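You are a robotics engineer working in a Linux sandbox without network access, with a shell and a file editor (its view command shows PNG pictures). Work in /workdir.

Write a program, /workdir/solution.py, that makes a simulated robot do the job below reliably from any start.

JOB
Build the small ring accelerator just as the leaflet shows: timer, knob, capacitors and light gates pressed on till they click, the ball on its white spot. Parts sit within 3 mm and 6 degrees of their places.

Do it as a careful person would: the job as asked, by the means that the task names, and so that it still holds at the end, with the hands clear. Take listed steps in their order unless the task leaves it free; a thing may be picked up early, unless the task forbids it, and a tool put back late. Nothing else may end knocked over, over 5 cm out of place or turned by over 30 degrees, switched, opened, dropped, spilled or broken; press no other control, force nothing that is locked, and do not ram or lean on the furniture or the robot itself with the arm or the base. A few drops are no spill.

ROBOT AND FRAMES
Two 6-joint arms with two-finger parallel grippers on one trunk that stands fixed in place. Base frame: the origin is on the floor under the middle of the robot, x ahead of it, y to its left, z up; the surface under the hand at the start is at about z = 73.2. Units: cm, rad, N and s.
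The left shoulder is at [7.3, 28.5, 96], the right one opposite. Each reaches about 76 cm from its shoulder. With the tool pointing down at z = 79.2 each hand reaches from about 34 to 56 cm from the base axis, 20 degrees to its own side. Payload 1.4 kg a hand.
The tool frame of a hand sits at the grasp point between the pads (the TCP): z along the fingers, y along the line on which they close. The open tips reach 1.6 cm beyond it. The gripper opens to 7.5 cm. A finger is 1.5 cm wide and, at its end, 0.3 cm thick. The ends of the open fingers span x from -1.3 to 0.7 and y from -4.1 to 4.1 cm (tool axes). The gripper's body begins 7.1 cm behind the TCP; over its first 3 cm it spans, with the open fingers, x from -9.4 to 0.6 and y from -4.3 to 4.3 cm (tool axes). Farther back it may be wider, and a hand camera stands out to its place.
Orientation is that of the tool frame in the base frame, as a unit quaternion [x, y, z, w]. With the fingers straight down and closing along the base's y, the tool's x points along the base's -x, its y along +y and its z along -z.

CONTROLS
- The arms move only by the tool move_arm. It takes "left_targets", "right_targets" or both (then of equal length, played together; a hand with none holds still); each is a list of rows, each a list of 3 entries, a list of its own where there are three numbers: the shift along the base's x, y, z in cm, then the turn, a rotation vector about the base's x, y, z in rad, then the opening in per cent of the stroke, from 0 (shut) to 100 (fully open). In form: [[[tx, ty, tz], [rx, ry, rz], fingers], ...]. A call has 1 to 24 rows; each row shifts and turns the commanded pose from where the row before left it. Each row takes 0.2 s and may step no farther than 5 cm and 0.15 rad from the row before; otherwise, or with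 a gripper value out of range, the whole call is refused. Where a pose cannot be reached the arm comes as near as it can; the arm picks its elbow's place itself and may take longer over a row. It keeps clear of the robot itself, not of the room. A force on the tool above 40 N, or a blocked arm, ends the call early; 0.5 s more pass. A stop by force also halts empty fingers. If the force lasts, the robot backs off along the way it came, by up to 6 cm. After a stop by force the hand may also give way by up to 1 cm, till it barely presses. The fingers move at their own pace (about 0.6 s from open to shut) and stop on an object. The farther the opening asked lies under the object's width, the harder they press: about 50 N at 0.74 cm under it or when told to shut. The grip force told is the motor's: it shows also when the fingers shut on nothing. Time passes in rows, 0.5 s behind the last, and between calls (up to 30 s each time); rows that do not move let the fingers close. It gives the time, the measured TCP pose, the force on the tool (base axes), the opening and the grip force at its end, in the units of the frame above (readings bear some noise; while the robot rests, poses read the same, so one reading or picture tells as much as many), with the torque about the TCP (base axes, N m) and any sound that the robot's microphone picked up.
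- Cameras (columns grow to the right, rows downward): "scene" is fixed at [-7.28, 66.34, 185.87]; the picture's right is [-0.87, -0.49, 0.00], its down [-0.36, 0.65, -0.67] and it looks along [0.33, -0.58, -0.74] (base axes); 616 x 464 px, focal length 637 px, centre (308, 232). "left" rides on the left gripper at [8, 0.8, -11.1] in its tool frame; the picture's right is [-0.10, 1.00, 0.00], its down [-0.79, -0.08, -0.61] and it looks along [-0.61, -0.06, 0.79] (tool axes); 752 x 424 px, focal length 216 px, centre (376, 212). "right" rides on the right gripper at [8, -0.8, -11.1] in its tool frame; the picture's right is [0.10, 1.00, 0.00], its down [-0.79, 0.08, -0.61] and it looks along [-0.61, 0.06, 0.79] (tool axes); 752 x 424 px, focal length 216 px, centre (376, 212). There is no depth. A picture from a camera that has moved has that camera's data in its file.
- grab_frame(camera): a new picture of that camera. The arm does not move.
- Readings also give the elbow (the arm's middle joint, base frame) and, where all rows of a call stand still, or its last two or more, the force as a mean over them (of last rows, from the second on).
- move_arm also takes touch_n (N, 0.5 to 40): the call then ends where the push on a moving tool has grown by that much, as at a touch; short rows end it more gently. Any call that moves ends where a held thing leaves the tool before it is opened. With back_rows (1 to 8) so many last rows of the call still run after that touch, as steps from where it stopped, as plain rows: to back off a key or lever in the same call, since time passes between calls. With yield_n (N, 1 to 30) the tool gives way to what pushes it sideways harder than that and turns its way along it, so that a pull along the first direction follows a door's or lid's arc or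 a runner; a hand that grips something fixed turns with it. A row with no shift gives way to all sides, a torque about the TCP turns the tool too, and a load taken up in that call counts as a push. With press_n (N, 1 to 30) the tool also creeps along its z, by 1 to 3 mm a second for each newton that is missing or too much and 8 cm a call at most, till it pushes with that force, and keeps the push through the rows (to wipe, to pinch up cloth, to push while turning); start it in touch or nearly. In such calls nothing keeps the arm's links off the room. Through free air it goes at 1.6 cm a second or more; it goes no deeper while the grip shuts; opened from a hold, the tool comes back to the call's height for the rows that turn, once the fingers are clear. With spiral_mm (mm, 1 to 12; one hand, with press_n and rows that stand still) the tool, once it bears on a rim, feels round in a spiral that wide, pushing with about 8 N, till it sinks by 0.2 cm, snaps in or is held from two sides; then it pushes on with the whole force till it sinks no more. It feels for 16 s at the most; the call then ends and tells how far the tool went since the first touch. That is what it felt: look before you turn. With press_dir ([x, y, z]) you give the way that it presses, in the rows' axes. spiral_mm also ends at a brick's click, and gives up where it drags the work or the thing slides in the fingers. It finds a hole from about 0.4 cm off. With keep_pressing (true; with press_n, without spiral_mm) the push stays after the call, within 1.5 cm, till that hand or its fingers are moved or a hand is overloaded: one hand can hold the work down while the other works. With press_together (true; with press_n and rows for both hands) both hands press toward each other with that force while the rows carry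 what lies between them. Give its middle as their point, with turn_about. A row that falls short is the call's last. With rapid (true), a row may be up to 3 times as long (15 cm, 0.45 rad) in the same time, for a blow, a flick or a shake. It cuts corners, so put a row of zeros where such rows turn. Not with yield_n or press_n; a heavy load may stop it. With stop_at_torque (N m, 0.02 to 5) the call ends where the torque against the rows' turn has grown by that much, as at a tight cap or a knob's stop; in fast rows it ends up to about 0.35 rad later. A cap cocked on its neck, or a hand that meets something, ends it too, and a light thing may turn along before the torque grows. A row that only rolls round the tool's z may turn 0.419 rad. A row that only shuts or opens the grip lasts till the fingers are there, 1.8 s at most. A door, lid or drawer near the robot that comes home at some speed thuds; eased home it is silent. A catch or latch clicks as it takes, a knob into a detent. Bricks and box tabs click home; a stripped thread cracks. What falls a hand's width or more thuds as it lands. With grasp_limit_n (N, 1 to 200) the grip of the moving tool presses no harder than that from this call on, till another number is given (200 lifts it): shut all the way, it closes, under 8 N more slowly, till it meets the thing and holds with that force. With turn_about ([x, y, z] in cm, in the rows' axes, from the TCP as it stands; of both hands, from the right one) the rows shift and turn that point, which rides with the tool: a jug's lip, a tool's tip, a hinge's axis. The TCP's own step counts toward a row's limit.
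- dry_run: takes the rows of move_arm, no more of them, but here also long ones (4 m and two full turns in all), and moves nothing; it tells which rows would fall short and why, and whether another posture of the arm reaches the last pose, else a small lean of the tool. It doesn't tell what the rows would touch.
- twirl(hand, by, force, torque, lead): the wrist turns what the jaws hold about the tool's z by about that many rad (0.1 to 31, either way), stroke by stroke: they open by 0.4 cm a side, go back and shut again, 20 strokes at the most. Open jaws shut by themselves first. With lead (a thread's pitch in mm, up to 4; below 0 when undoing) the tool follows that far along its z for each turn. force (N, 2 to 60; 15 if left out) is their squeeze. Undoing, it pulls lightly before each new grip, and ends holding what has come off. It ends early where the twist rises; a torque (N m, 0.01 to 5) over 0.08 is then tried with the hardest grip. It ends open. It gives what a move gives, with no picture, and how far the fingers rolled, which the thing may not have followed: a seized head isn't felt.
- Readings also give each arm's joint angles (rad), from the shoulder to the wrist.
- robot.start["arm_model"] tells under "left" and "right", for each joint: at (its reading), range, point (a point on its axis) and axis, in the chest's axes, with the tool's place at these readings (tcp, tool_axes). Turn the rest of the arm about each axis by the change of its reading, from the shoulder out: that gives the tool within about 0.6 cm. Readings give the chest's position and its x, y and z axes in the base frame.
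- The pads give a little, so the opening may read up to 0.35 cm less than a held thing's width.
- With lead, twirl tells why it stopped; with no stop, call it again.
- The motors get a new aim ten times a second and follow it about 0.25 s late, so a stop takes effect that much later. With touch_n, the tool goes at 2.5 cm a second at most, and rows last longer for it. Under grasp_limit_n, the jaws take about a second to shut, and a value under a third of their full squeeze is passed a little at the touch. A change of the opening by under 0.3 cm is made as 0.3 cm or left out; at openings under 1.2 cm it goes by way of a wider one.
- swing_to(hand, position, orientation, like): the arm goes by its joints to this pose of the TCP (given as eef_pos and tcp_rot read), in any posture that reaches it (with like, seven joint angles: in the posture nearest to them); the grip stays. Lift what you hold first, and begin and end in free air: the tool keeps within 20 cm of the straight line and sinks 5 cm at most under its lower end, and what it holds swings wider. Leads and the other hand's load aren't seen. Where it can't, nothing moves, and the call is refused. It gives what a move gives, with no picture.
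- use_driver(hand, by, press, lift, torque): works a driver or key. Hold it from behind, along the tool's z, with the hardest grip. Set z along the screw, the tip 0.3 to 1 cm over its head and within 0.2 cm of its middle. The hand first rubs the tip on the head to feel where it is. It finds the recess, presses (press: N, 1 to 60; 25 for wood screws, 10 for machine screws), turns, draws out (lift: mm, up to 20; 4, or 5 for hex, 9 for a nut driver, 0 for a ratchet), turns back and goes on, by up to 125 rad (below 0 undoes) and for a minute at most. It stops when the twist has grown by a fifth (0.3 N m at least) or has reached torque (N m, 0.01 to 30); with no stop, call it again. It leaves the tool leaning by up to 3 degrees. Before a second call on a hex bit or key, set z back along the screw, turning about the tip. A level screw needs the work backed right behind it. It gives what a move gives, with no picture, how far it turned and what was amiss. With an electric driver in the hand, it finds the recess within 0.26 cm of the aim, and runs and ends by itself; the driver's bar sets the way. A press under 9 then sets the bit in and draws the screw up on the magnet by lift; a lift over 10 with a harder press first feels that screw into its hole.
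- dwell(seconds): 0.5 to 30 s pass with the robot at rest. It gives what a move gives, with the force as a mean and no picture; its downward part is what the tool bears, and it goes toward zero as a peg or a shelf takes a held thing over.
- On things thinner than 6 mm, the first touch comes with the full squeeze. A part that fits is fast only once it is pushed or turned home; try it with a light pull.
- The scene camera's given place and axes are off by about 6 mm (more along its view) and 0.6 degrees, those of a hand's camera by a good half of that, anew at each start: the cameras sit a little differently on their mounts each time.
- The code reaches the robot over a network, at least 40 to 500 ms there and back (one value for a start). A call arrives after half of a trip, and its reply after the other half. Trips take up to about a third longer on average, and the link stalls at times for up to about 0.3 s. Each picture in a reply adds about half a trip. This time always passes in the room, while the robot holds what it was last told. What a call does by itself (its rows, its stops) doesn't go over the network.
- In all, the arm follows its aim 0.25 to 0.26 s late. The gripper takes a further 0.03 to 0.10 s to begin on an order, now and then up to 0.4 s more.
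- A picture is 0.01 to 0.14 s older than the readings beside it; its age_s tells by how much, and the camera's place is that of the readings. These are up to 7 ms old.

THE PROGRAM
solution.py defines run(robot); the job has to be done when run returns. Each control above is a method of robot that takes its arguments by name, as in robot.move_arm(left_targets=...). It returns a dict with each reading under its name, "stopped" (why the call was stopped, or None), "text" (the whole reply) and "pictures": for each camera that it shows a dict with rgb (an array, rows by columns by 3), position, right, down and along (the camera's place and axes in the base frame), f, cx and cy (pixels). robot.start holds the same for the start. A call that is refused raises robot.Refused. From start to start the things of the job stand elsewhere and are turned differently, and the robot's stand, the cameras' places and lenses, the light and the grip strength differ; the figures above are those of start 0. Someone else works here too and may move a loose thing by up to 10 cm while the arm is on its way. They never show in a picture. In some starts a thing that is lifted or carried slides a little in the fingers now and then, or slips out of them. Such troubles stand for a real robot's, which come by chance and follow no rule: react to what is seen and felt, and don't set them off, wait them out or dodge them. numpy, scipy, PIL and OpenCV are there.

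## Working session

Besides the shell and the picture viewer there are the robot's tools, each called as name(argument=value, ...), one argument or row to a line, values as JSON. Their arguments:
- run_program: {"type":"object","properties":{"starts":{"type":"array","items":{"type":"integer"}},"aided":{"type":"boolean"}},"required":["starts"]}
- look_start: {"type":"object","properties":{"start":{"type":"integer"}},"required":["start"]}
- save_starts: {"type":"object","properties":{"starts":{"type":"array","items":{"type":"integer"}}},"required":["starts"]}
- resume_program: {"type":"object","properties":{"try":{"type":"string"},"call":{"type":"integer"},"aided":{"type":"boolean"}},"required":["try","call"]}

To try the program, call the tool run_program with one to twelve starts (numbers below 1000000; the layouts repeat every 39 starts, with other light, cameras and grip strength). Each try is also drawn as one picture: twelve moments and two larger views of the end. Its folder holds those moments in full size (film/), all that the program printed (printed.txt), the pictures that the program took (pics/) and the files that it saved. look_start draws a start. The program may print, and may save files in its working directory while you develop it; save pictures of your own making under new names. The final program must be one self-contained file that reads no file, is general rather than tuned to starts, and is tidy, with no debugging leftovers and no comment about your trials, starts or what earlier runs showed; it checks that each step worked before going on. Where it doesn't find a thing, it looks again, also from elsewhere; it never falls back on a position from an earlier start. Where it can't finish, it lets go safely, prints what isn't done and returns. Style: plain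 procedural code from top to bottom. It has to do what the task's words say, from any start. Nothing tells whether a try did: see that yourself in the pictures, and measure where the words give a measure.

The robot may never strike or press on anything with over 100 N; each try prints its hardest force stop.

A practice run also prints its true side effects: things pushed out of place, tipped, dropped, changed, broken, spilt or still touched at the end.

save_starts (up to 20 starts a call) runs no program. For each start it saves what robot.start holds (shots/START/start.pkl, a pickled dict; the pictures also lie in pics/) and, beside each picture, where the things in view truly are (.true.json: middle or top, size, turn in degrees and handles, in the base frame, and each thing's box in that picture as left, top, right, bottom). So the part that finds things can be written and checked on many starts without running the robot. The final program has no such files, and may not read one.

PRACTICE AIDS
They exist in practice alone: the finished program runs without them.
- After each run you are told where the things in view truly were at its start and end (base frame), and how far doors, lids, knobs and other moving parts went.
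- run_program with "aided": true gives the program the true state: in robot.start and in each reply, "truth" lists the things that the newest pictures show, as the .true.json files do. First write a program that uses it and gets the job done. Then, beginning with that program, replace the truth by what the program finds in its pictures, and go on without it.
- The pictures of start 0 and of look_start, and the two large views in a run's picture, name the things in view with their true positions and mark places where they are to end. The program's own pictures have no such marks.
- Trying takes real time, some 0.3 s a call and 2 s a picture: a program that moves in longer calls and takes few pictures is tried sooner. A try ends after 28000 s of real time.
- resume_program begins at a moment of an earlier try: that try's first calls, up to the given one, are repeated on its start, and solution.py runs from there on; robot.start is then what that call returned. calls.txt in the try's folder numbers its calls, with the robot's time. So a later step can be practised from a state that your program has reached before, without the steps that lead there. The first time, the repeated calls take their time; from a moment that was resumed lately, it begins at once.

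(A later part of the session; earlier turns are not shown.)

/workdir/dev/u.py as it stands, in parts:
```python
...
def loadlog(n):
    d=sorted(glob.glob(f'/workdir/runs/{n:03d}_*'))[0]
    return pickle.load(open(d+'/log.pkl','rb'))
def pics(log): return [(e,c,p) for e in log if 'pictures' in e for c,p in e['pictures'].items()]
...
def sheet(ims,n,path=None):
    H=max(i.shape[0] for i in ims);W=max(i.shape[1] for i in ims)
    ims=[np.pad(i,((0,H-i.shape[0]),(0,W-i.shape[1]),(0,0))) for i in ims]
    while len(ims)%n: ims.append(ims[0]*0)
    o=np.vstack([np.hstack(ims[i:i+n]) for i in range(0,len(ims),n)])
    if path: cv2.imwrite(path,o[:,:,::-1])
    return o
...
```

```bash
cd /workdir/dev; cat base.py kin.py geo.py
```

```text
import numpy as np, pickle, os, time, sys
from scipy.spatial.transform import Rotation as Rot
np.set_printoptions(precision=3,suppress=True,linewidth=200)
DOWN=np.array([[-1.,0,0],[0,1,0],[0,0,-1]])
def rz(a): return Rot.from_rotvec([0,0,a]).as_matrix()
def ry(a): return Rot.from_rotvec([0,a,0]).as_matrix()
def rx(a): return Rot.from_rotvec([a,0,0]).as_matrix()
class X:
    def __init__(s,robot):
        s.r=robot; s.last=robot.start; s.log=[]
        s.cmd={h:s.pose(h) for h in ('left','right')}
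        s.g={h:s.last[h+'_opening']/7.5*100 for h in ('left','right')}
        s.g={h:min(100,max(0,v)) for h,v in s.g.items()}
        s.keep('start',robot.start)
    def pose(s,h,r=None):
        r=r or s.last
        return np.array(r[h+'_eef_pos'],float),Rot.from_quat(r[h+'_tcp_rot']).as_matrix()
    def keep(s,tag,r):
        d={k:r[k] for k in r.keys() if k!='pictures'}
        d['tag']=tag
        if tag=='start' or tag.startswith('pic'):
            d['pictures']={c:{k:p[k] for k in p.keys()} for c,p in r['pictures'].items()}
        s.log.append(d)
    def goto(s,h,p,R=None,g=None,step=4.0,turn=0.14,still=0,**kw):
        p0,R0=s.cmd[h]
        if R is None: R=R0
        if g is not None: s.g[h]=g
        d=np.array(p,float)-p0; w=Rot.from_matrix(R@R0.T).as_rotvec()
        n=int(max(1,np.ceil(np.linalg.norm(d)/step),np.ceil(np.linalg.norm(w)/turn)))
        rows=[[list(d/n),list(w/n),s.g[h]] for _ in range(n)]+[[[0,0,0],[0,0,0],s.g[h]]]*still
        for i in range(0,len(rows),24):
            r=s.r.move_arm(**{h+'_targets':rows[i:i+24]},**kw)
            s.last=r; s.keep('move',r)
            if r['stopped']: break
        s.cmd[h]=(np.array(p,float),R)
        pm,Rm=s.pose(h)
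        print('goto',h,np.array(p),'err',pm-p,np.degrees(Rot.from_matrix(Rm@R.T).as_rotvec()),'F',r[h+'_ft_force'],'op',r[h+'_opening'],r['stopped'],'t',r['time_s'])
        return r
    def pic(s,c,tag=''):
        r=s.r.grab_frame(camera=c)
        d=dict(s.last); d.update(r); s.keep('pic'+tag,d)
        return r
    def save(s,name='log.pkl'):
        pickle.dump(s.log,open(name,'wb'))
SIDE={'left':-1,'right':1}
LIM=np.array([[-2.58,3.01],[-1.53,2.05],[0.035,3.05],[-1.535,1.535],[0.035,3.10],[-2.059,2.059]])
FORE=np.hypot(6,24.5); FOREA=np.arctan2(6,24.5)
def fk(h,q):
    s=SIDE[h]; R1=rz(s*q[0]); p=np.array([6,-30.*s,96])+R1@[2,0,0]
    p=p+R1@ry(q[1])@[0,0,26.4]; p=p+R1@ry(q[1]+q[2])@[-6,0,24.5]
    R=R1@ry(q[1]+q[2]+q[3]); p=p+R@[0,0,7.4]
    R=R@rx(s*(q[4]-np.pi/2))@rz(s*q[5])
    return p+R@[4.4,0,16.63],R
def ik(h,p,R):
    s=SIDE[h]; W=np.array(p)-R@[4.4,0,16.63]-[6,-30.*s,96]
    a1=np.arctan2(W[1],W[0]); M=rz(-a1)@R
    pitch=np.arctan2(M[0,2],M[2,2])%(2*np.pi); a6=-np.arcsin(np.clip(M[1,2],-1,1)); a7=np.arctan2(M[1,0],M[1,1])
    r=np.hypot(W[0],W[1])-2-7.4*np.sin(pitch); z=W[2]-7.4*np.cos(pitch); d=np.hypot(r,z)
    c=(d*d-26.4**2-FORE**2)/(2*26.4*FORE)
    if abs(c)>1: return None
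    e=np.arccos(c); q2=np.arctan2(r,z)-np.arctan2(FORE*np.sin(e),26.4+FORE*np.cos(e)); q4=e+FOREA
    q=np.array([s*a1,q2,q4,pitch-q2-q4,s*a6+np.pi/2,s*a7])
    return q
def margin(h,p,R):
    q=ik(h,p,R)
    if q is None: return -1
    return min((q-LIM[:,0]).min(),(LIM[:,1]-q).min(),q[2]-FOREA-0.25)
def tool(yaw,pitch=0,roll=0): return rz(yaw)@ry(-pitch)@rx(roll)@DOWN
def joints(r,h): return np.delete(np.array(r[h+'_joint angles']),2)
def mv(x,h,p,R,still=0,**kw):
    # joint-space interpolated move, relative to the measured pose
    q0=joints(x.last,h); q1=ik(h,p,R); p0,R0=x.pose(h)
    n=1
    while True:
        P=[(p0,R0)]+[fk(h,q0+(q1-q0)*k/n) for k in range(1,n+1)]
        rows=[[list(b[0]-a[0]),list(Rot.from_matrix(b[1]@a[1].T).as_rotvec()),x.g[h]] for a,b in zip(P,P[1:])]
        if max(np.linalg.norm(r[0]) for r in rows)<4.5 and max(np.linalg.norm(r[1]) for r in rows)<0.145: break
        n+=1
    rows+=[[[0,0,0],[0,0,0],x.g[h]]]*still
    for i in range(0,len(rows),24):
        r=x.r.move_arm(**{h+'_targets':rows[i:i+24]},**kw); x.last=r; x.keep('move',r)
    pm,Rm=x.pose(h)
    print('mv',h,np.array(p),'err',pm-p,np.degrees(Rot.from_matrix(Rm@R.T).as_rotvec()),'F',r[h+'_ft_force'],r['stopped'],[l for l in r['text'].split('\n') if 'reach' in l])
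    return r
import numpy as np, cv2
from scipy.spatial import ConvexHull
from scipy.spatial.transform import Rotation as Rot

def rotv(v): return cv2.Rodrigues(np.asarray(v,float))[0]
def vrot(R): return Rot.from_matrix(R).as_rotvec()
def rx(a): return rotv([a,0,0])
def ry(a): return rotv([0,a,0])
def rz(a): return rotv([0,0,a])
def pose(p=(0,0,0),R=None):
    T=np.eye(4); T[:3,3]=p
    if R is not None: T[:3,:3]=R
    return T
def inv(T): return pose(-T[:3,:3].T@T[:3,3],T[:3,:3].T)
def carry(T,P): return np.asarray(P,float)@T[:3,:3].T+T[:3,3]
def nudge(x): return pose(x[:3],rotv(x[3:6]))
def gap(T): return np.r_[T[:3,3],vrot(T[:3,:3])]
def unit(v): return v/np.maximum(np.linalg.norm(v,axis=-1,keepdims=True),1e-9)

COUNTS=None
def count(n):
    # lets shape fits keep the number of samples fixed
    if COUNTS is None: return n
    if COUNTS['i']==len(COUNTS['n']): COUNTS['n'].append(n)
    COUNTS['i']+=1
    return COUNTS['n'][COUNTS['i']-1]
def new_model(step=0.2): return dict(rows=[],solids=[],step=step)
def edge(M,a,b,radius=0.,line=0,weight=1.,r2=None):
    a,b=np.array(a,float),np.array(b,float); n=count(max(1,int(round(np.linalg.norm(b-a)/M['step']))))
    for t in (np.arange(n)+.5)/n:
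        r=radius if r2 is None else radius+(r2-radius)*t
        M['rows'].append(np.r_[a+(b-a)*t,unit(b-a),r,line,weight])
def path(M,pts,closed=False,**kw):
    pts=list(pts)
    for a,b in zip(pts,pts[1:]+pts[:1] if closed else pts[1:]): edge(M,a,b,**kw)
def arc(M,c,r,a0=0,a1=2*np.pi,axes=np.eye(3),line=0,weight=1.):
    n=count(max(8,int(abs(a1-a0)*r/M['step'])))
    for a in a0+(a1-a0)*(np.arange(n)+.5)/n:
        M['rows'].append(np.r_[c+r*axes@[np.cos(a),np.sin(a),0],axes@[-np.sin(a),np.cos(a),0],0,line,weight])
def solid(M,pts): M['solids'].append(np.array(pts,float))
def prism(M,low,high,foot=1.):
    solid(M,list(low)+list(high)); path(M,high,True)
    if foot: path(M,low,True,weight=foot)
    for a,b in zip(low,high): edge(M,a,b)
def rect(x0,x1,y0,y1,z): return [(x0,y0,z),(x1,y0,z),(x1,y1,z),(x0,y1,z)]
def box(M,x0,x1,y0,y1,z0,z1,foot=1.): prism(M,rect(x0,x1,y0,y1,z0),rect(x0,x1,y0,y1,z1),foot)
def drum(M,c,r,h,axes=np.eye(3),top=1.,foot=1.,r2=None,side=1.):
    c=np.array(c,float); e=c+axes[:,2]*h; r2=r if r2 is None else r2
    a=np.arange(12)*np.pi/6; ring=np.c_[np.cos(a),np.sin(a),0*a]@axes.T
    solid(M,np.r_[c+ring*r,e+ring*r2])
    if foot: arc(M,c,r,axes=axes,weight=foot)
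    if top: arc(M,e,r2,axes=axes,weight=top)
    if side:
        for s in (-1,1): edge(M,c,e,radius=s*r,r2=s*r2,weight=side)
def finish(M):
    r=np.array(M['rows']); out=dict(P=r[:,:3],T=r[:,3:6],r=r[:,6],line=r[:,7],w=r[:,8],solids=M['solids'])
    if COUNTS is None or not COUNTS.get('light'):
        out['planes']=[np.unique(ConvexHull(s).equations.round(5),axis=0) for s in M['solids']]
    return out
def hidden(M,eye,P,grow):
    hid=np.zeros(len(P),bool); D=P-eye; L=np.linalg.norm(D,axis=1); U=D/L[:,None]
    for S,pl in zip(M['solids'],M['planes']):
        c=S.mean(0); rad=np.linalg.norm(S-c,axis=1).max()+2*max(grow,0); t=U@(c-eye)
        k=np.flatnonzero(~hid&((c-eye)@(c-eye)-t*t<rad*rad)&(t-rad<L))
        if not len(k): continue
        den=D[k]@pl[:,:3].T; num=grow-pl[:,3]-pl[:,:3]@eye; t=num/np.where(abs(den)<1e-9,1e-9,den)
        hid[k]=np.maximum(np.where(den<=-1e-9,t,0).max(1),0)<np.minimum(np.where(den>-1e-9,t,1).min(1),1)
    return hid
def outline_points(M,eye):
    v=eye-M['P']; v-=M['T']*(v*M['T']).sum(1,keepdims=True); d=np.linalg.norm(v,axis=1,keepdims=True); u=v/np.maximum(d,1e-6)
    r=M['r'][:,None]; c=np.clip(abs(r)/np.maximum(d,1e-6),0,1)
    return M['P']+abs(r)*c*u+r*np.sqrt(1-c*c)*np.cross(M['T'],u)
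def pixels(K,Q): return Q[...,:2]/np.maximum(Q[...,2:],1e-3)*K[0]+K[1:3]
def cam_of(p):
    R=np.array([p['right'],p['down'],p['along']],float).T; u,_,v=np.linalg.svd(R)
    return pose(p['position'],u@v),np.array([p['f'],p['cx']-.5,p['cy']-.5])
def visible(M,T,K,shape,others=(),mask=None):
    """T: model to camera."""
    eye=inv(T)[:3,3]; P=outline_points(M,eye); Q=carry(T,P); uv=pixels(K,Q)
    k=np.flatnonzero((Q[:,2]>2)&(uv>4).all(1)&(uv<np.array(shape[1::-1])-5).all(1))
    if mask is not None: k=k[~mask[uv[k,1].round().astype(int),uv[k,0].round().astype(int)]]
    k=k[~hidden(M,eye,P[k],-0.025)]
    for O,TO,grow in others:
        I=inv(TO); k=k[~hidden(O,I[:3,3],carry(I,Q[k]),grow)]
    t=pixels(K,Q[k]+0.01*M['T'][k]@T[:3,:3].T)-uv[k]; ln=np.linalg.norm(t,axis=1)*100; t=unit(t)
    return k,P[k],uv[k],np.c_[-t[:,1],t[:,0]],ln
def profiles(img,uv,n,reach):
    s=np.arange(-reach-2,reach+2.01,.5); t=np.c_[n[:,1],-n[:,0]]; out=0
    for a in (-1,0,1):
        q=(uv[:,None]+s[None,:,None]*n[:,None]+a*t[:,None]).astype(np.float32)
        out=out+cv2.remap(img,q[...,0],q[...,1],cv2.INTER_CUBIC,borderMode=cv2.BORDER_REPLICATE)
    return out/3
def find_edges(img,uv,n,line,reach):
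    pr=profiles(img,uv,n,reach)
    g=np.linalg.norm(pr[:,5:-3]+pr[:,6:-2]-pr[:,3:-5]-pr[:,2:-6],axis=2)/3
    l=pr.sum(2); d=np.maximum(np.minimum(l[:,:-8],l[:,8:])-l[:,4:-4],0)*0.3+np.maximum(l[:,:-8]+l[:,8:]-2*l[:,4:-4],0)*0.3
    g=np.where(line[:,None]>0,d,g)
    a,b,c=g[:,:-2],g[:,1:-1],g[:,2:]
    at=np.arange(-reach+.5,reach-.49,.5)+.25*(a-c)/np.minimum(a-2*b+c,-1e-6)
    level=(pr[:,3:-7]+pr[:,7:-3]).mean(2)/2
    st=np.where((b>a)&(b>=c),b,0)/(level+FLOOR)/GAM; i=np.argsort(-st,axis=1)[:,:4]
    return np.take_along_axis(at,i,1),np.take_along_axis(st,i,1)
import os
GAM=float(os.environ.get('GAM',2.2)); FLOOR=(50/255)**GAM*.5
def prep(rgb): return cv2.GaussianBlur((rgb.astype(np.float32)/255)**GAM,(0,0),0.5)
def match(at,st,r,sig):
    """pick a candidate for each sample given the present offset r"""
    q=np.sqrt(np.minimum(st,0.15)/0.15)*(st>0.012)*np.exp(-.5*np.minimum(((at-r[:,None])/sig)**2,50))
    i=q.argmax(1); j=np.arange(len(i)); return at[j,i],q[j,i]
def jac(K,T,P,n):
    Q=carry(T,P); z=Q[:,2:]
    g=np.c_[n*K[0]/z,-(n*Q[:,:2]).sum(1,keepdims=True)*K[0]/z**2]@T[:3,:3]
    return np.c_[g,np.cross(P,g)]
def fit(M,T,img,K,prior=None,others=(),mask=None,plan=((8,4),(5,2),(3,1),(3,.7))):
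    T0=T
    for reach,sig in plan:
        k,P,uv,n,ln=visible(M,T,K,img.shape,others,mask)
        if len(k)<6: return T,0,np.zeros((6,6))
        at,st=find_edges(img,uv,n,M['line'][k],reach); w0=M['w'][k]*np.minimum(ln*.2/3,1)
        for it in range(5):
            r=((pixels(K,carry(T,P))-uv)*n).sum(1); a,q=match(at,st,r,sig); w=w0*q/max(sig,1)**2; J=jac(K,T,P,n)
            H=J.T@(J*w[:,None]); b=J.T@(w*(a-r)); L=np.eye(6)*1e-3 if prior is None else prior
            T=T@nudge(np.linalg.solve(H+L,b-L@gap(inv(T0)@T)))
    return T,(w0*q).sum()/w0.sum(),H
def draw(rgb,items,K,z=3,crop=None,flip=True):
    uvs=[visible(M,T,K,rgb.shape)[2] for M,T in items]
    if crop is None:
        a=np.concatenate(uvs); crop=np.r_[np.maximum(a.min(0)-8,0),np.minimum(a.max(0)+8,rgb.shape[1::-1])].astype(int)
    im=cv2.resize(rgb[crop[1]:crop[3],crop[0]:crop[2]],None,fx=z,fy=z,interpolation=cv2.INTER_CUBIC)
    for uv in uvs:
        for u,v in (uv-crop[:2]+.5)*z-.5: cv2.circle(im,(int(round(u*16)),int(round(v*16))),14,(0,255,255),-1,cv2.LINE_AA,4)
    return im[::-1,::-1].copy() if flip else im
```

```bash
cd /workdir/dev; cat shapes.py ba.py fing.py cal4.py u.py mont.py
```

```text
import geo
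from geo import *
BP=dict(hx=17.6,hy=12.8,th=1.2,s=5.0,ri=6.5,ro=9.5,px=3.8,py=10.7,qx=6.2,qy=10.7,ex=15.7,ey=1.2,pr=0.25,ph=1.4,tx=3.45,ty=2.45,cx=7.7,cwx=1.5,cwy=2.4,sw=0.3,sh=0.6,mx=2.1,my0=10.7,my1=12.2)
def board(d):
    M=new_model(0.3); g=type('g',(),d)
    box(M,-g.hx,g.hx,-g.hy,g.hy,-g.th,0,foot=0)
    for r in (g.ri,g.ro):
        for s in (-1,1):
            edge(M,(-g.s,s*r,0),(g.s,s*r,0),line=1); arc(M,np.array([s*g.s,0,0]),r,-s*np.pi/2,s*np.pi/2 if s>0 else 1.5*np.pi,line=1)
    for s in (-1,1):
        for a,b in (((-g.mx+.2,g.my0),(g.mx-.2,g.my0)),((-g.mx+.2,g.my1),(g.mx-.2,g.my1)),((g.mx,g.my0+.2),(g.mx,g.my1-.2)),((-g.mx,g.my0+.2),(-g.mx,g.my1-.2))):
            edge(M,(a[0],s*a[1],0),(b[0],s*b[1],0))
        for t in (-1,1):
            for x,y in ((g.px,g.py),(g.qx,g.qy),(g.ex,g.ey)): drum(M,(s*x,t*y,0),g.pr,g.ph,top=0,foot=0)
    for c,a,b in ((0,g.tx,g.ty),(-g.cx,g.cwx,g.cwy),(g.cx,g.cwx,g.cwy)):
        w=g.sw
        for r in ((c-a,c-a+w,-b,b),(c+a-w,c+a,-b,b),(c-a,c+a,-b,-b+w),(c-a,c+a,b-w,b)): solid(M,rect(*r,0)+rect(*r,g.sh))
        for r in ((c-a,c+a,-b,b),(c-a+w,c+a-w,-b+w,b-w)):
            path(M,rect(*r,0),True); path(M,rect(*r,g.sh),True)
            for p,q in zip(rect(*r,0),rect(*r,g.sh)): edge(M,p,q)
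    return finish(M)
def G(d): return type('g',(),d)
XAX=np.array([[0,0,1.],[1,0,0],[0,1,0]])
def eyelet(M,x,y,r,h,hole,foot=.5):
    drum(M,(x,y,0),r,h,foot=foot); arc(M,np.array([x,y,h]),hole)
COIL=dict(L=4.95,x0=1.9,w=1.6,h=2.6,gt=.9,gf=.5,fz=1.9,fr=2.2,az=2.7,f0=1.6,wr=1.9,ex=3.8,ey=2.7,er=.9,eh=.5,hr=.3,nw=.55,sx=3.6,sy=1.25,sr=.18,sh=.55,br=.85)
def coil(d):
    M=new_model(); g=G(d)
    prof=[(-g.w,0),(-g.w,g.h),(-g.gt,g.h),(-g.gf,g.fz),(g.gf,g.fz),(g.gt,g.h),(g.w,g.h),(g.w,0)]
    for s in (-1,1):
        a=[(s*g.x0,y,z) for y,z in prof]; b=[(s*g.L,y,z) for y,z in prof]
        path(M,b); edge(M,b[0],b[-1],weight=.5)
        for i,(p,q) in enumerate(zip(a,b)): edge(M,p,q,weight=.5 if i in (0,7,3,4) else 1)
        for i in (0,6): edge(M,a[i],a[i+1])
        for idx in ((0,1,2,3,7),(7,6,5,4,0),(0,3,4,7)): solid(M,[a[i] for i in idx]+[b[i] for i in idx])
        drum(M,(s*g.f0,0,g.az),g.fr,s*(g.x0-g.f0),XAX)
        eyelet(M,s*g.ex,-g.ey,g.er,g.eh,g.hr)
        solid(M,rect(s*g.ex-g.nw,s*g.ex+g.nw,-g.ey,-g.w,0)+rect(s*g.ex-g.nw,s*g.ex+g.nw,-g.ey,-g.w,g.eh))
        drum(M,(-g.sx,s*g.sy,g.h),g.sr,g.sh,top=0,foot=0)
    drum(M,(-g.f0,0,g.az),g.wr,2*g.f0,XAX,top=0,foot=0)
    return finish(M)
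CURVE=dict(ri=6.4,ro=9.6,h=2.6,gi=7.1,go=8.9,fi=7.5,fo=8.5,fz=1.9,e=.05,ex=10.7,ey=1.2,er=.9,eh=.5,hr=.3,nw=.55)
def curve(d):
    M=new_model(); g=G(d)
    prof=[(g.ri,0),(g.ri,g.h),(g.gi,g.h),(g.fi,g.fz),(g.fo,g.fz),(g.go,g.h),(g.ro,g.h),(g.ro,0)]
    def sec(a): return [(r*np.cos(a),r*np.sin(a),z) for r,z in prof]
    a0=g.e/8; a1=np.pi/2-a0
    for i,(r,z) in enumerate(prof): arc(M,np.array([0,0,z]),r,a0,a1,weight=.5 if i in (0,7,3,4) else 1)
    for a in (a0,a1): path(M,sec(a)); edge(M,sec(a)[0],sec(a)[-1],weight=.5)
    an=np.linspace(a0,a1,13)
    for p,q in zip(an,an[1:]):
        for idx in ((0,1,2,3),(7,6,5,4),(0,3,4,7)): solid(M,[sec(p)[i] for i in idx]+[sec(q)[i] for i in idx])
    for x,y in ((g.ex,g.ey),(g.ey,g.ex)): eyelet(M,x,y,g.er,g.eh,g.hr)
    for z in (rect(9.4,g.ex,g.ey-g.nw,g.ey+g.nw,0)+rect(9.4,g.ex,g.ey-g.nw,g.ey+g.nw,g.eh),): solid(M,z); solid(M,np.array(z)[:,[1,0,2]])
    return finish(M)
CLIP=dict(ex=1.2,er=.8,eh=.8,hr=.3,px=.6,py=.7,h=3.3)
def clip(d):
    M=new_model(.15); g=G(d)
    box(M,-g.px,g.px,-g.py,g.py,0,g.h,foot=.5)
    for s in (-1,1): eyelet(M,s*g.ex,0,g.er,g.eh,g.hr)
    return finish(M)
GATE=dict(bx=.7,by=1.7,z1=1.35,h=2.7,lx=.55,ly0=.8,ly1=1.7,z0=.95,ty=1.25,tr=.45,led=.28)
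def gate(d):
    M=new_model(.15); g=G(d)
    box(M,-g.bx,g.bx,-g.by,g.by,g.z1,g.h); arc(M,np.array([0,0,g.h+.03]),g.led,weight=.5)
    for s in (-1,1):
        box(M,-g.lx,g.lx,s*g.ly0,s*g.ly1,g.z0,g.z1); drum(M,(0,s*g.ty,0),g.tr,g.z0,top=0)
    return finish(M)
CAP=dict(a=1.1,b=2.0,h=3.4)
def cap(d):
    M=new_model(); g=G(d); box(M,-g.a,g.a,-g.b,g.b,0,g.h); return finish(M)
TIMER=dict(a=3.2,b=2.0,h=2.6,x0=-2.8,x1=.5,y0=-.2,y1=1.3,sx=1.8,sy=0,wr=.6,wh=.1,sr=.27,sh=1.2)
def timer(d):
    M=new_model(); g=G(d); box(M,-g.a,g.a,-g.b,g.b,0,g.h,foot=.5); path(M,rect(g.x0,g.x1,g.y0,g.y1,g.h),True)
    drum(M,(g.sx,g.sy,g.h),g.wr,g.wh,foot=0); drum(M,(g.sx,g.sy,g.h+g.wh),g.sr,g.sh,top=0,foot=0)
    return finish(M)
KNOB=dict(r=.95,h=1.9,rt=.85,c=.15)
def knob(d):
    M=new_model(.12); g=G(d); drum(M,(0,0,0),g.r,g.h-g.c,top=0,foot=.5); drum(M,(0,0,g.h-g.c),g.rt,g.c,foot=0,side=0); return finish(M)
import geo
from u import *
from shapes import *
def finger_mask(ps):
    a=np.stack([p['rgb'] for p in ps]).astype(np.float32)
    sat=(a.max(3)-a.min(3))/(a.max(3)+10)
    m=((np.percentile(sat,85,axis=0)<0.2)&(np.percentile(a.mean(3),70,axis=0)<120)).astype(np.uint8)
    m=cv2.morphologyEx(m,cv2.MORPH_OPEN,np.ones((3,3)))
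    return cv2.dilate(m,np.ones((9,9)))>0
WIDE=((30,14),(20,8),(12,5),(8,3),(5,2),(3,1),(3,.7))
def multi(M,T,img,K,mask,n=12,sp=.6,sr=.03,prior=None,plan=WIDE[1:],seed=0,others=()):
    rng=np.random.default_rng(seed); best=None
    for i in range(n):
        T0=T if i==0 else T@nudge(np.r_[rng.normal(0,sp,3),rng.normal(0,sr,3)])
        r=fit(M,T0,img,K,prior,others,mask,plan if i%2==0 else plan[1:])
        if best is None or r[1]>best[1]: best=r
    return best
def shape_fit(build,d,free,views,rounds=6,sig=(2,1.5,1,1,.7,.7),prior=None,verbose=True):
    """views: list of dict(img,K,T,mask,others)"""
    d=dict(d)
    for rd in range(rounds):
        geo.COUNTS=dict(i=0,n=[]); M=build(d); geo.COUNTS['light']=True; Ms=[]
        for f in free:
            geo.COUNTS['i']=0; Ms.append(build({**d,f:d[f]+0.01}))
        geo.COUNTS=None
        s=sig[min(rd,len(sig)-1)]; obs=[]
        for v in views:
            T,K=v['T'],v['K']; k,P,uv,n,ln=visible(M,T,K,v['img'].shape,v.get('others',()),v.get('mask'))
            at,st=find_edges(v['img'],uv,n,M['line'][k],int(2*s+2)); eye=inv(T)[:3,3]
            Js=np.stack([((pixels(K,carry(T,outline_points(m,eye)[k]))-uv)*n).sum(1)/.01 for m in Ms],1)
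            obs.append((at,st,M['w'][k]*np.minimum(ln*.2/3,1),jac(K,T,P,n),Js))
        nf=len(free); x=np.zeros(nf+6*len(views))
        for it in range(6):
            H=np.eye(len(x))*1e-3; H[:nf,:nf]+=np.eye(nf)*20; b=-H@x; tot=[]
            for i,(at,st,w0,J,Js) in enumerate(obs):
                idx=np.r_[:nf,nf+6*i:nf+6*i+6]; A=np.c_[Js,J]; r=A@x[idx]; a,q=match(at,st,r,s); w=w0*q
                H[np.ix_(idx,idx)]+=A.T@(A*w[:,None]); b[idx]+=A.T@(w*(a-r)); tot.append((w.sum()/w0.sum(),np.sqrt((w*(a-r)**2).sum()/w.sum())))
                if prior is not None: H[np.ix_(idx[nf:],idx[nf:])]+=prior; b[idx[nf:]]-=prior@x[idx[nf:]]
            x+=np.linalg.solve(H,b)
        for f,dx in zip(free,x): d[f]+=dx
        for i,v in enumerate(views): v['T']=v['T']@nudge(x[nf+6*i:nf+6*i+6]); v['score']=tot[i][0]
    if verbose:
        sd=np.sqrt(np.diag(np.linalg.inv(H)))*.4
        print(' '.join(f'{f}={d[f]:.3f}({s*1000:.0f})' for f,s in zip(free,sd))); print('score',np.array(tot)[:,0].round(2),'rms',np.mean(np.array(tot)[:,1]).round(3))
    return d
from ba import *
FING=dict(xf=.6,zt=1.5,y0=.25,y1=.85,z1=-1.2,y2=2.5,z2=-5.0,y3=2.4,z3=-6.25,yi0=.03,yi1=.4,zi1=-5.35,xt=-.45,xb=-4.3,zb=-4.3,yi3=.45,yf=0.)
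def finger(d,opening):
    M=new_model(.15); g=G(d)
    for s in (-1,1):
        P=lambda x,y,z:(x,s*(y+opening/2),z)
        path(M,[P(g.xf,g.yi0,g.zt),P(g.xf,g.y0,g.zt),P(g.xf,g.y1,g.z1),P(g.xf,g.y2,g.z2),P(g.xf,g.y3,g.z3),P(g.xf,g.yi3,g.z3)])
        path(M,[P(g.xf,g.yi1,g.zi1),P(g.xf,g.yi0,g.zt),P(g.xt,g.yf,g.zt),P(g.xb,g.yf,g.zb)])
        solid(M,[P(g.xf,g.yi0,g.zt),P(g.xf,g.y0,g.zt),P(g.xt,0,g.zt),P(g.xt,g.y0,g.zt),P(g.xf,g.y1,g.z1),P(g.xf,g.yi1,g.zi1),P(g.xb,0,g.zb),P(g.xb,.3,g.zb)])
        solid(M,[P(g.xf,g.y1,g.z1),P(g.xf,g.y2,g.z2),P(g.xf,g.y3,g.z3),P(g.xf,g.yi3,g.z3),P(g.xf,.3,g.z1),P(g.xb,.3,g.zb)])
    return finish(M)
NOMR=Rot.from_matrix(np.array([[0.0975,-0.7873,-0.609],[0.9952,0.0771,0.0597],[0,-0.6119,0.791]])).as_matrix()
if __name__=='__main__':
    A=[(e,p) for e,c,p in pics(loadlog(6)) if e['tag']=='picopen'][:4]
    MT=pose([7.99,-.756,-11.18],NOMR)@nudge(np.r_[-.2,.23,-.68,np.radians([.33,.2,.1])])
    d=dict(FING); free=[k for k in d if k not in ('xf','zt','yf','zb','zi1','yi3')]; T=inv(MT); K=cam_of(A[0][1])[1]; imgs=[prep(p['rgb']) for e,p in A]
    for s in (2,2,1.5,1,1,.7,.7):
        obs=[]
        for (e,p),img in zip(A,imgs):
            o=e['right_opening']; geo.COUNTS=dict(i=0,n=[]); M=finger(d,o); geo.COUNTS['light']=True; Ms=[]
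            for f in free: geo.COUNTS['i']=0; Ms.append(finger({**d,f:d[f]+.01},o))
            geo.COUNTS=None
            k,P,uv,n,ln=visible(M,T,K,img.shape); ok=uv[:,1]<265+(uv[:,0]>400)*25; k,P,uv,n,ln=k[ok],P[ok],uv[ok],n[ok],ln[ok]
            at,st=find_edges(img,uv,n,M['line'][k],5)
            Js=np.stack([((pixels(K,carry(T,m['P'][k]))-uv)*n).sum(1)/.01 for m in Ms],1); obs.append((at,st,np.c_[Js,jac(K,T,P,n)]))
        at,st,J=[np.concatenate(o) for o in zip(*obs)]; x=np.zeros(J.shape[1]); L=np.diag([20]*len(free)+[5,5,5,3e4,1e7,3e4])
        for it in range(6):
            r=J@x; a,q=match(at,st,r,s); x+=np.linalg.solve(J.T@(J*q[:,None])+L,J.T@(q*(a-r))-L@x)
        for f,dx in zip(free,x): d[f]+=dx
        T=T@nudge(x[len(free):])
    print({k:round(float(v),3) for k,v in d.items()},q.mean(),np.sqrt((q*(a-r)**2).sum()/q.sum())); print(gap(inv(MT)@inv(T)),inv(T)[:3,3])
    from mont import load
    ims=[draw(p['rgb'],[(finger(d,e['right_opening']),T)],K,2.5) for e,p in A[:4:3]]
    for h in ('right','left'):
        for s in range(20):
            e=load(s); p=e['pictures'][h]; C,K=cam_of(p); N=inv(pose(e[h+'_eef_pos'],Rot.from_quat(e[h+'_tcp_rot']).as_matrix()))@C
            M=finger(d,7.49); I=nudge(np.r_[0,0,0,0,0,0.]); 
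            # prior about the camera centre
            Ad=np.eye(6); c=N[:3,3]; Ad[:3,3:]=-np.array([[0,-c[2],c[1]],[c[2],0,-c[0]],[-c[1],c[0],0]]); L=Ad.T@np.diag([1/.4**2]*3+[1/.006**2]*3)@Ad*.5
            T,sc,H=fit(M,inv(N),prep(p['rgb']),K,L,plan=WIDE[1:]); x=gap(inv(N)@inv(T))
            if s<9: print(h,s,x[:3].round(2),np.degrees(x[3:]).round(2),round(sc,2))
            if s==7: ims.append(draw(p['rgb'],[(M,T)],K,2.5))
    sheet(ims,2,'../v/a.png')
exec(open('/workdir/dev/base.py').read()); exec(open('/workdir/dev/kin.py').read())
from ba import *
NOM=pose([8.05,-.805,-11.15],Rot.from_matrix(np.array([[0.0975,-0.7873,-0.609],[0.9952,0.0771,0.0597],[0,-0.6119,0.791]])).as_matrix())
M0=pose([7.99,-.756,-11.18],NOM[:3,:3])
B=pose([41.2,-23.7,74.4],rz(np.radians(-92))); Bx=B@nudge(np.r_[.193,-.918,-.331,np.radians([-.369,.127,-.317])])
def true_cam(p):
    C,K=cam_of(p); T=C@inv(M0); q=ik('right',T[:3,3],T[:3,:3])+np.radians([-.323,.361,.585,1.2,-.286,-2.531])
    return B@inv(Bx)@pose(*fk('right',q))@M0@nudge(np.r_[-.199,.283,-.737,np.radians([.402,.2,.109])]),K
import pickle,numpy as np,cv2,json,glob
from scipy.spatial.transform import Rotation as Rot
np.set_printoptions(precision=3,suppress=True,linewidth=200)
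def loadlog(n):
    d=sorted(glob.glob(f'/workdir/runs/{n:03d}_*'))[0]
    return pickle.load(open(d+'/log.pkl','rb'))
def pics(log): return [(e,c,p) for e in log if 'pictures' in e for c,p in e['pictures'].items()]
def ray(p,u,v):
    d=np.array(p['right'])*(u-p['cx'])/p['f']+np.array(p['down'])*(v-p['cy'])/p['f']+np.array(p['along'])
    return np.array(p['position'],float),d
def onz(p,u,v,z):
    o,d=ray(p,u,v); return o+d*(z-o[2])/d[2]
def proj(p,P):
    q=(np.asarray(P,float)-p['position'])@np.array([p['right'],p['down'],p['along']]).T
    return q[...,:2]/q[...,2:]*p['f']+[p['cx'],p['cy']]
def tri(obs):
    A=np.zeros((3,3));b=np.zeros(3)
    for p,u,v in obs:
        o,d=ray(p,u,v); d/=np.linalg.norm(d); M=np.eye(3)-np.outer(d,d); A+=M; b+=M@o
    return np.linalg.solve(A,b)
def sheet(ims,n,path=None):
    H=max(i.shape[0] for i in ims);W=max(i.shape[1] for i in ims)
    ims=[np.pad(i,((0,H-i.shape[0]),(0,W-i.shape[1]),(0,0))) for i in ims]
    while len(ims)%n: ims.append(ims[0]*0)
    o=np.vstack([np.hstack(ims[i:i+n]) for i in range(0,len(ims),n)])
    if path: cv2.imwrite(path,o[:,:,::-1])
    return o
def grid(rgb,x0,y0,x1,y1,z,step=10,gamma=1.0):
    a=(255*(rgb[y0:y1,x0:x1]/255.)**gamma).astype(np.uint8)
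    a=cv2.resize(a,None,fx=z,fy=z,interpolation=cv2.INTER_CUBIC)
    for x in range(-(-x0//step)*step,x1,step):
        for y in range(-(-y0//step)*step,y1,step): cv2.circle(a,(int((x-x0+.5)*z),int((y-y0+.5)*z)),1,(255,0,0),-1)
        if x%(2*step)==0: cv2.putText(a,str(x),(int((x-x0+.5)*z)-14,12),0,.45,(255,255,0),1)
    for y in range(-(-y0//step)*step,y1,step): cv2.putText(a,str(y),(0,int((y-y0+.5)*z)+4),0,.45,(255,255,0),1)
    return a
import pickle,sys,numpy as np,cv2
def load(s): return pickle.load(open(f'/workdir/shots/{s}/start.pkl','rb'))
if __name__=='__main__':
    cam=sys.argv[1]; ss=[int(x) for x in sys.argv[3:]]
    ims=[load(s)['pictures'][cam]['rgb'][:,:,::-1].copy() for s in ss]
    for im,s in zip(ims,ss): cv2.putText(im,str(s),(5,25),0,0.9,(0,0,255),2)
    n=3 if cam=='scene' else 2
    while len(ims)%n: ims.append(ims[0]*0)
    cv2.imwrite(sys.argv[2],np.vstack([np.hstack(ims[i:i+n]) for i in range(0,len(ims),n)]))
```

View /workdir/start0/pics/000_scene.png

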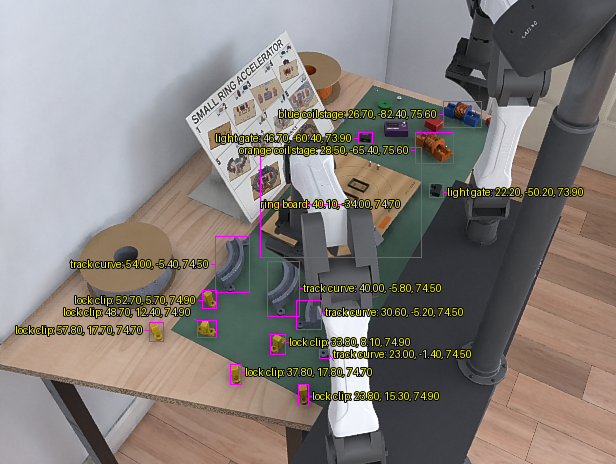

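```bash
cd /workdir/dev; python -c "
from u import *
L=loadlog(5)
P=pics(L)
print([ (i,e['tag'],c) for i,(e,c,p) in enumerate(P)])
"; python mont.py scene ../v/a.png 0 1 2 3 4 5; cat ../shots/4/pics/*scene*.true.json | head -60
```

```text
[(0, 'start', 'scene'), (1, 'start', 'right'), (2, 'start', 'left'), (3, 'picblue', 'right'), (4, 'picblue', 'right'), (5, 'picblue', 'right'), (6, 'picblue', 'right'), (7, 'picblue', 'right'), (8, 'picblue', 'right'), (9, 'picblue', 'right'), (10, 'picknob', 'right'), (11, 'picknob', 'right'), (12, 'picknob', 'right'), (13, 'picknob', 'right'), (14, 'picknob', 'right'), (15, 'picknob', 'right'), (16, 'picorange', 'right'), (17, 'picorange', 'right'), (18, 'picorange', 'right'), (19, 'picorange', 'right'), (20, 'picorange', 'right'), (21, 'picorange', 'right'), (22, 'picorange', 'right'), (23, 'picball', 'right'), (24, 'picball', 'right'), (25, 'picball', 'right'), (26, 'picball', 'right'), (27, 'pictimer', 'right'), (28, 'pictimer', 'right'), (29, 'pictimer', 'right'), (30, 'pictimer', 'right'), (31, 'pictimer', 'right'), (32, 'pictimer', 'right'), (33, 'pictimer', 'right'), (34, 'pictimer', 'right'), (35, 'pictimer', 'right'), (36, 'piccap', 'right'), (37, 'piccap', 'right'), (38, 'piccap', 'right'), (39, 'piccap', 'right'), (40, 'piccap', 'right'), (41, 'piccap', 'right'), (42, 'piccap', 'right'), (43, 'picgate', 'right'), (44, 'picgate', 'right'), (45, 'picgate', 'right'), (46, 'picgate', 'right'), (47, 'picgate', 'right'), (48, 'piccurve', 'left'), (49, 'piccurve', 'left'), (50, 'piccurve', 'left'), (51, 'piccurve', 'left'), (52, 'piccurve', 'left'), (53, 'piccurve', 'left'), (54, 'piccurve', 'left'), (55, 'piccurve', 'left'), (56, 'piccurve', 'left'), (57, 'picclip', 'left'), (58, 'picclip', 'left'), (59, 'picclip', 'left'), (60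, 'picclip', 'left'), (61, 'picclip', 'left'), (62, 'picclip', 'left'), (63, 'picclip', 'left'), (64, 'picclip', 'left'), (65, 'picclip', 'left'), (66, 'picboard', 'right'), (67, 'picboard', 'right'), (68, 'picboard', 'right'), (69, 'picboard', 'right'), (70, 'picboard', 'right'), (71, 'picboard', 'right'), (72, 'picboard', 'right'), (73, 'picboard', 'right'), (74, 'picboard', 'right'), (75, 'picboard', 'right'), (76, 'picboard', 'right'), (77, 'picboard', 'right'), (78, 'picboard', 'right'), (79, 'picboard', 'right'), (80, 'picboard', 'right'), (81, 'picboard', 'right'), (82, 'picboard', 'right'), (83, 'picboard', 'right'), (84, 'picboard', 'right'), (85, 'picboard', 'right'), (86, 'picboard', 'right'), (87, 'picboard', 'right'), (88, 'picboard', 'right'), (89, 'picboard', 'right'), (90, 'picboard', 'right'), (91, 'picboard', 'right'), (92, 'picboard', 'right'), (93, 'picboard', 'right'), (94, 'picboard', 'right'), (95, 'picboard', 'right')]
{"time_s": 0.0, "things": [{"name": "ring board", "centre": [41.2, -23.7, 74.7], "size": [35.2, 25.6, 2.9], "yaw": -92.0, "tilt": 0, "foot_top_z": [73.2, 76.1], "box": [307, 176, 457, 289]}, {"name": "track curve", "centre": [23.9, 3.7, 74.5], "size": [5.0, 15.2, 2.6], "yaw": 179.0, "tilt": 0, "foot_top_z": [73.2, 75.8], "box": [257, 302, 318, 328]}, {"name": "track curve", "centre": [33.7, 9.4, 74.5], "size": [5.0, 15.2, 2.6], "yaw": -160.0, "tilt": 0, "foot_top_z": [73.2, 75.8], "box": [234, 262, 288, 301]}, {"name": "track curve", "centre": [46.9, 7.6, 74.5], "size": [5.0, 15.2, 2.6], "yaw": -3.0, "tilt": 0, "foot_top_z": [73.2, 75.8], "box": [229, 218, 287, 241]}, {"name": "track curve", "centre": [58.8, 4.4, 74.5], "size": [5.0, 15.2, 2.6], "yaw": -143.0, "tilt": 0, "foot_top_z": [73.2, 75.8], "box": [245, 164, 289, 209]}, {"name":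 "orange coil stage", "centre": [31.6, -67.2, 75.6], "size": [9.9, 5.8, 4.9], "yaw": -20.0, "tilt": 0, "foot_top_z": [73.2, 78.1]}, {"name": "blue coil stage", "centre": [27.4, -49.7, 75.6], "size": [9.9, 5.8, 4.9], "yaw": -88.0, "tilt": 0, "foot_top_z": [73.2, 78.1], "box": [469, 253, 512, 281]}, {"name": "lock clip", "centre": [25.6, 23.1, 74.9], "size": [4.0, 1.6, 3.3], "yaw": -73.0, "tilt": 0, "foot_top_z": [73.2, 76.5], "box": [201, 315, 217, 326]}, {"name": "lock clip", "centre": [40.0, 22.9, 74.9], "size": [4.0, 1.6, 3.3], "yaw": -111.0, "tilt": 0, "foot_top_z": [73.2, 76.5], "box": [195, 259, 211, 269]}, {"name": "lock clip", "centre": [34.6, 26.0, 74.8], "size": [4.0, 1.6, 3.3], "yaw": 150.0, "tilt": 7, "foot_top_z": [73.0, 76.6], "box": [187, 279, 200, 295]}, {"name": "lock clip", "centre": [51.2, 22.8, 74.9], "size": [4.0, 1.6, 3.3], "yaw": -36.0, "tilt": 0, "foot_top_z": [73.2, 76.5], "box": [193, 216, 205, 230]}, {"name": "lock clip", "centre": [51.3, 28.8, 74.7], "size": [4.0, 1.6, 3.3], "yaw": 165.0, "tilt": 0, "foot_top_z": [73.0, 76.3], "box": [170, 218, 181, 234]}, {"name": "lock clip", "centre": [58.6, 22.4, 74.9], "size": [4.0, 1.6, 3.3], "yaw": 58.0, "tilt": 0, "foot_top_z": [73.2, 76.5], "box": [190, 189, 205, 201]}, {"name": "running ball", "centre": [40.6, -70.0, 73.9], "size": [1.4, 1.4, 1.4], "yaw": -163.0, "tilt": 0, "foot_top_z": [73.2, 74.6]}, {"name": "light gate", "centre": [52.2, -54.2, 73.9], "size": [1.4, 3.4, 2.8], "yaw": -43.0, "tilt": 90, "foot_top_z": [73.2, 74.6], "box": [476, 166, 493, 181]}, {"name": "light gate", "centre": [58.7, -54.8, 73.9], "size": [1.4, 3.4, 2.8], "yaw": 54.0, "tilt": 90, "foot_top_z": [73.2, 74.6], "box": [474, 144, 489, 159]}]}
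```

```bash
cd /workdir/dev; python -c "
from u import *
L=loadlog(5)
P=pics(L)
sheet([P[i][2]['rgb'][::-1,::-1] for i in (4,12,29,38,45,52,60,70)],2,'../v/b.png')
"
```

```text
(no output)
```

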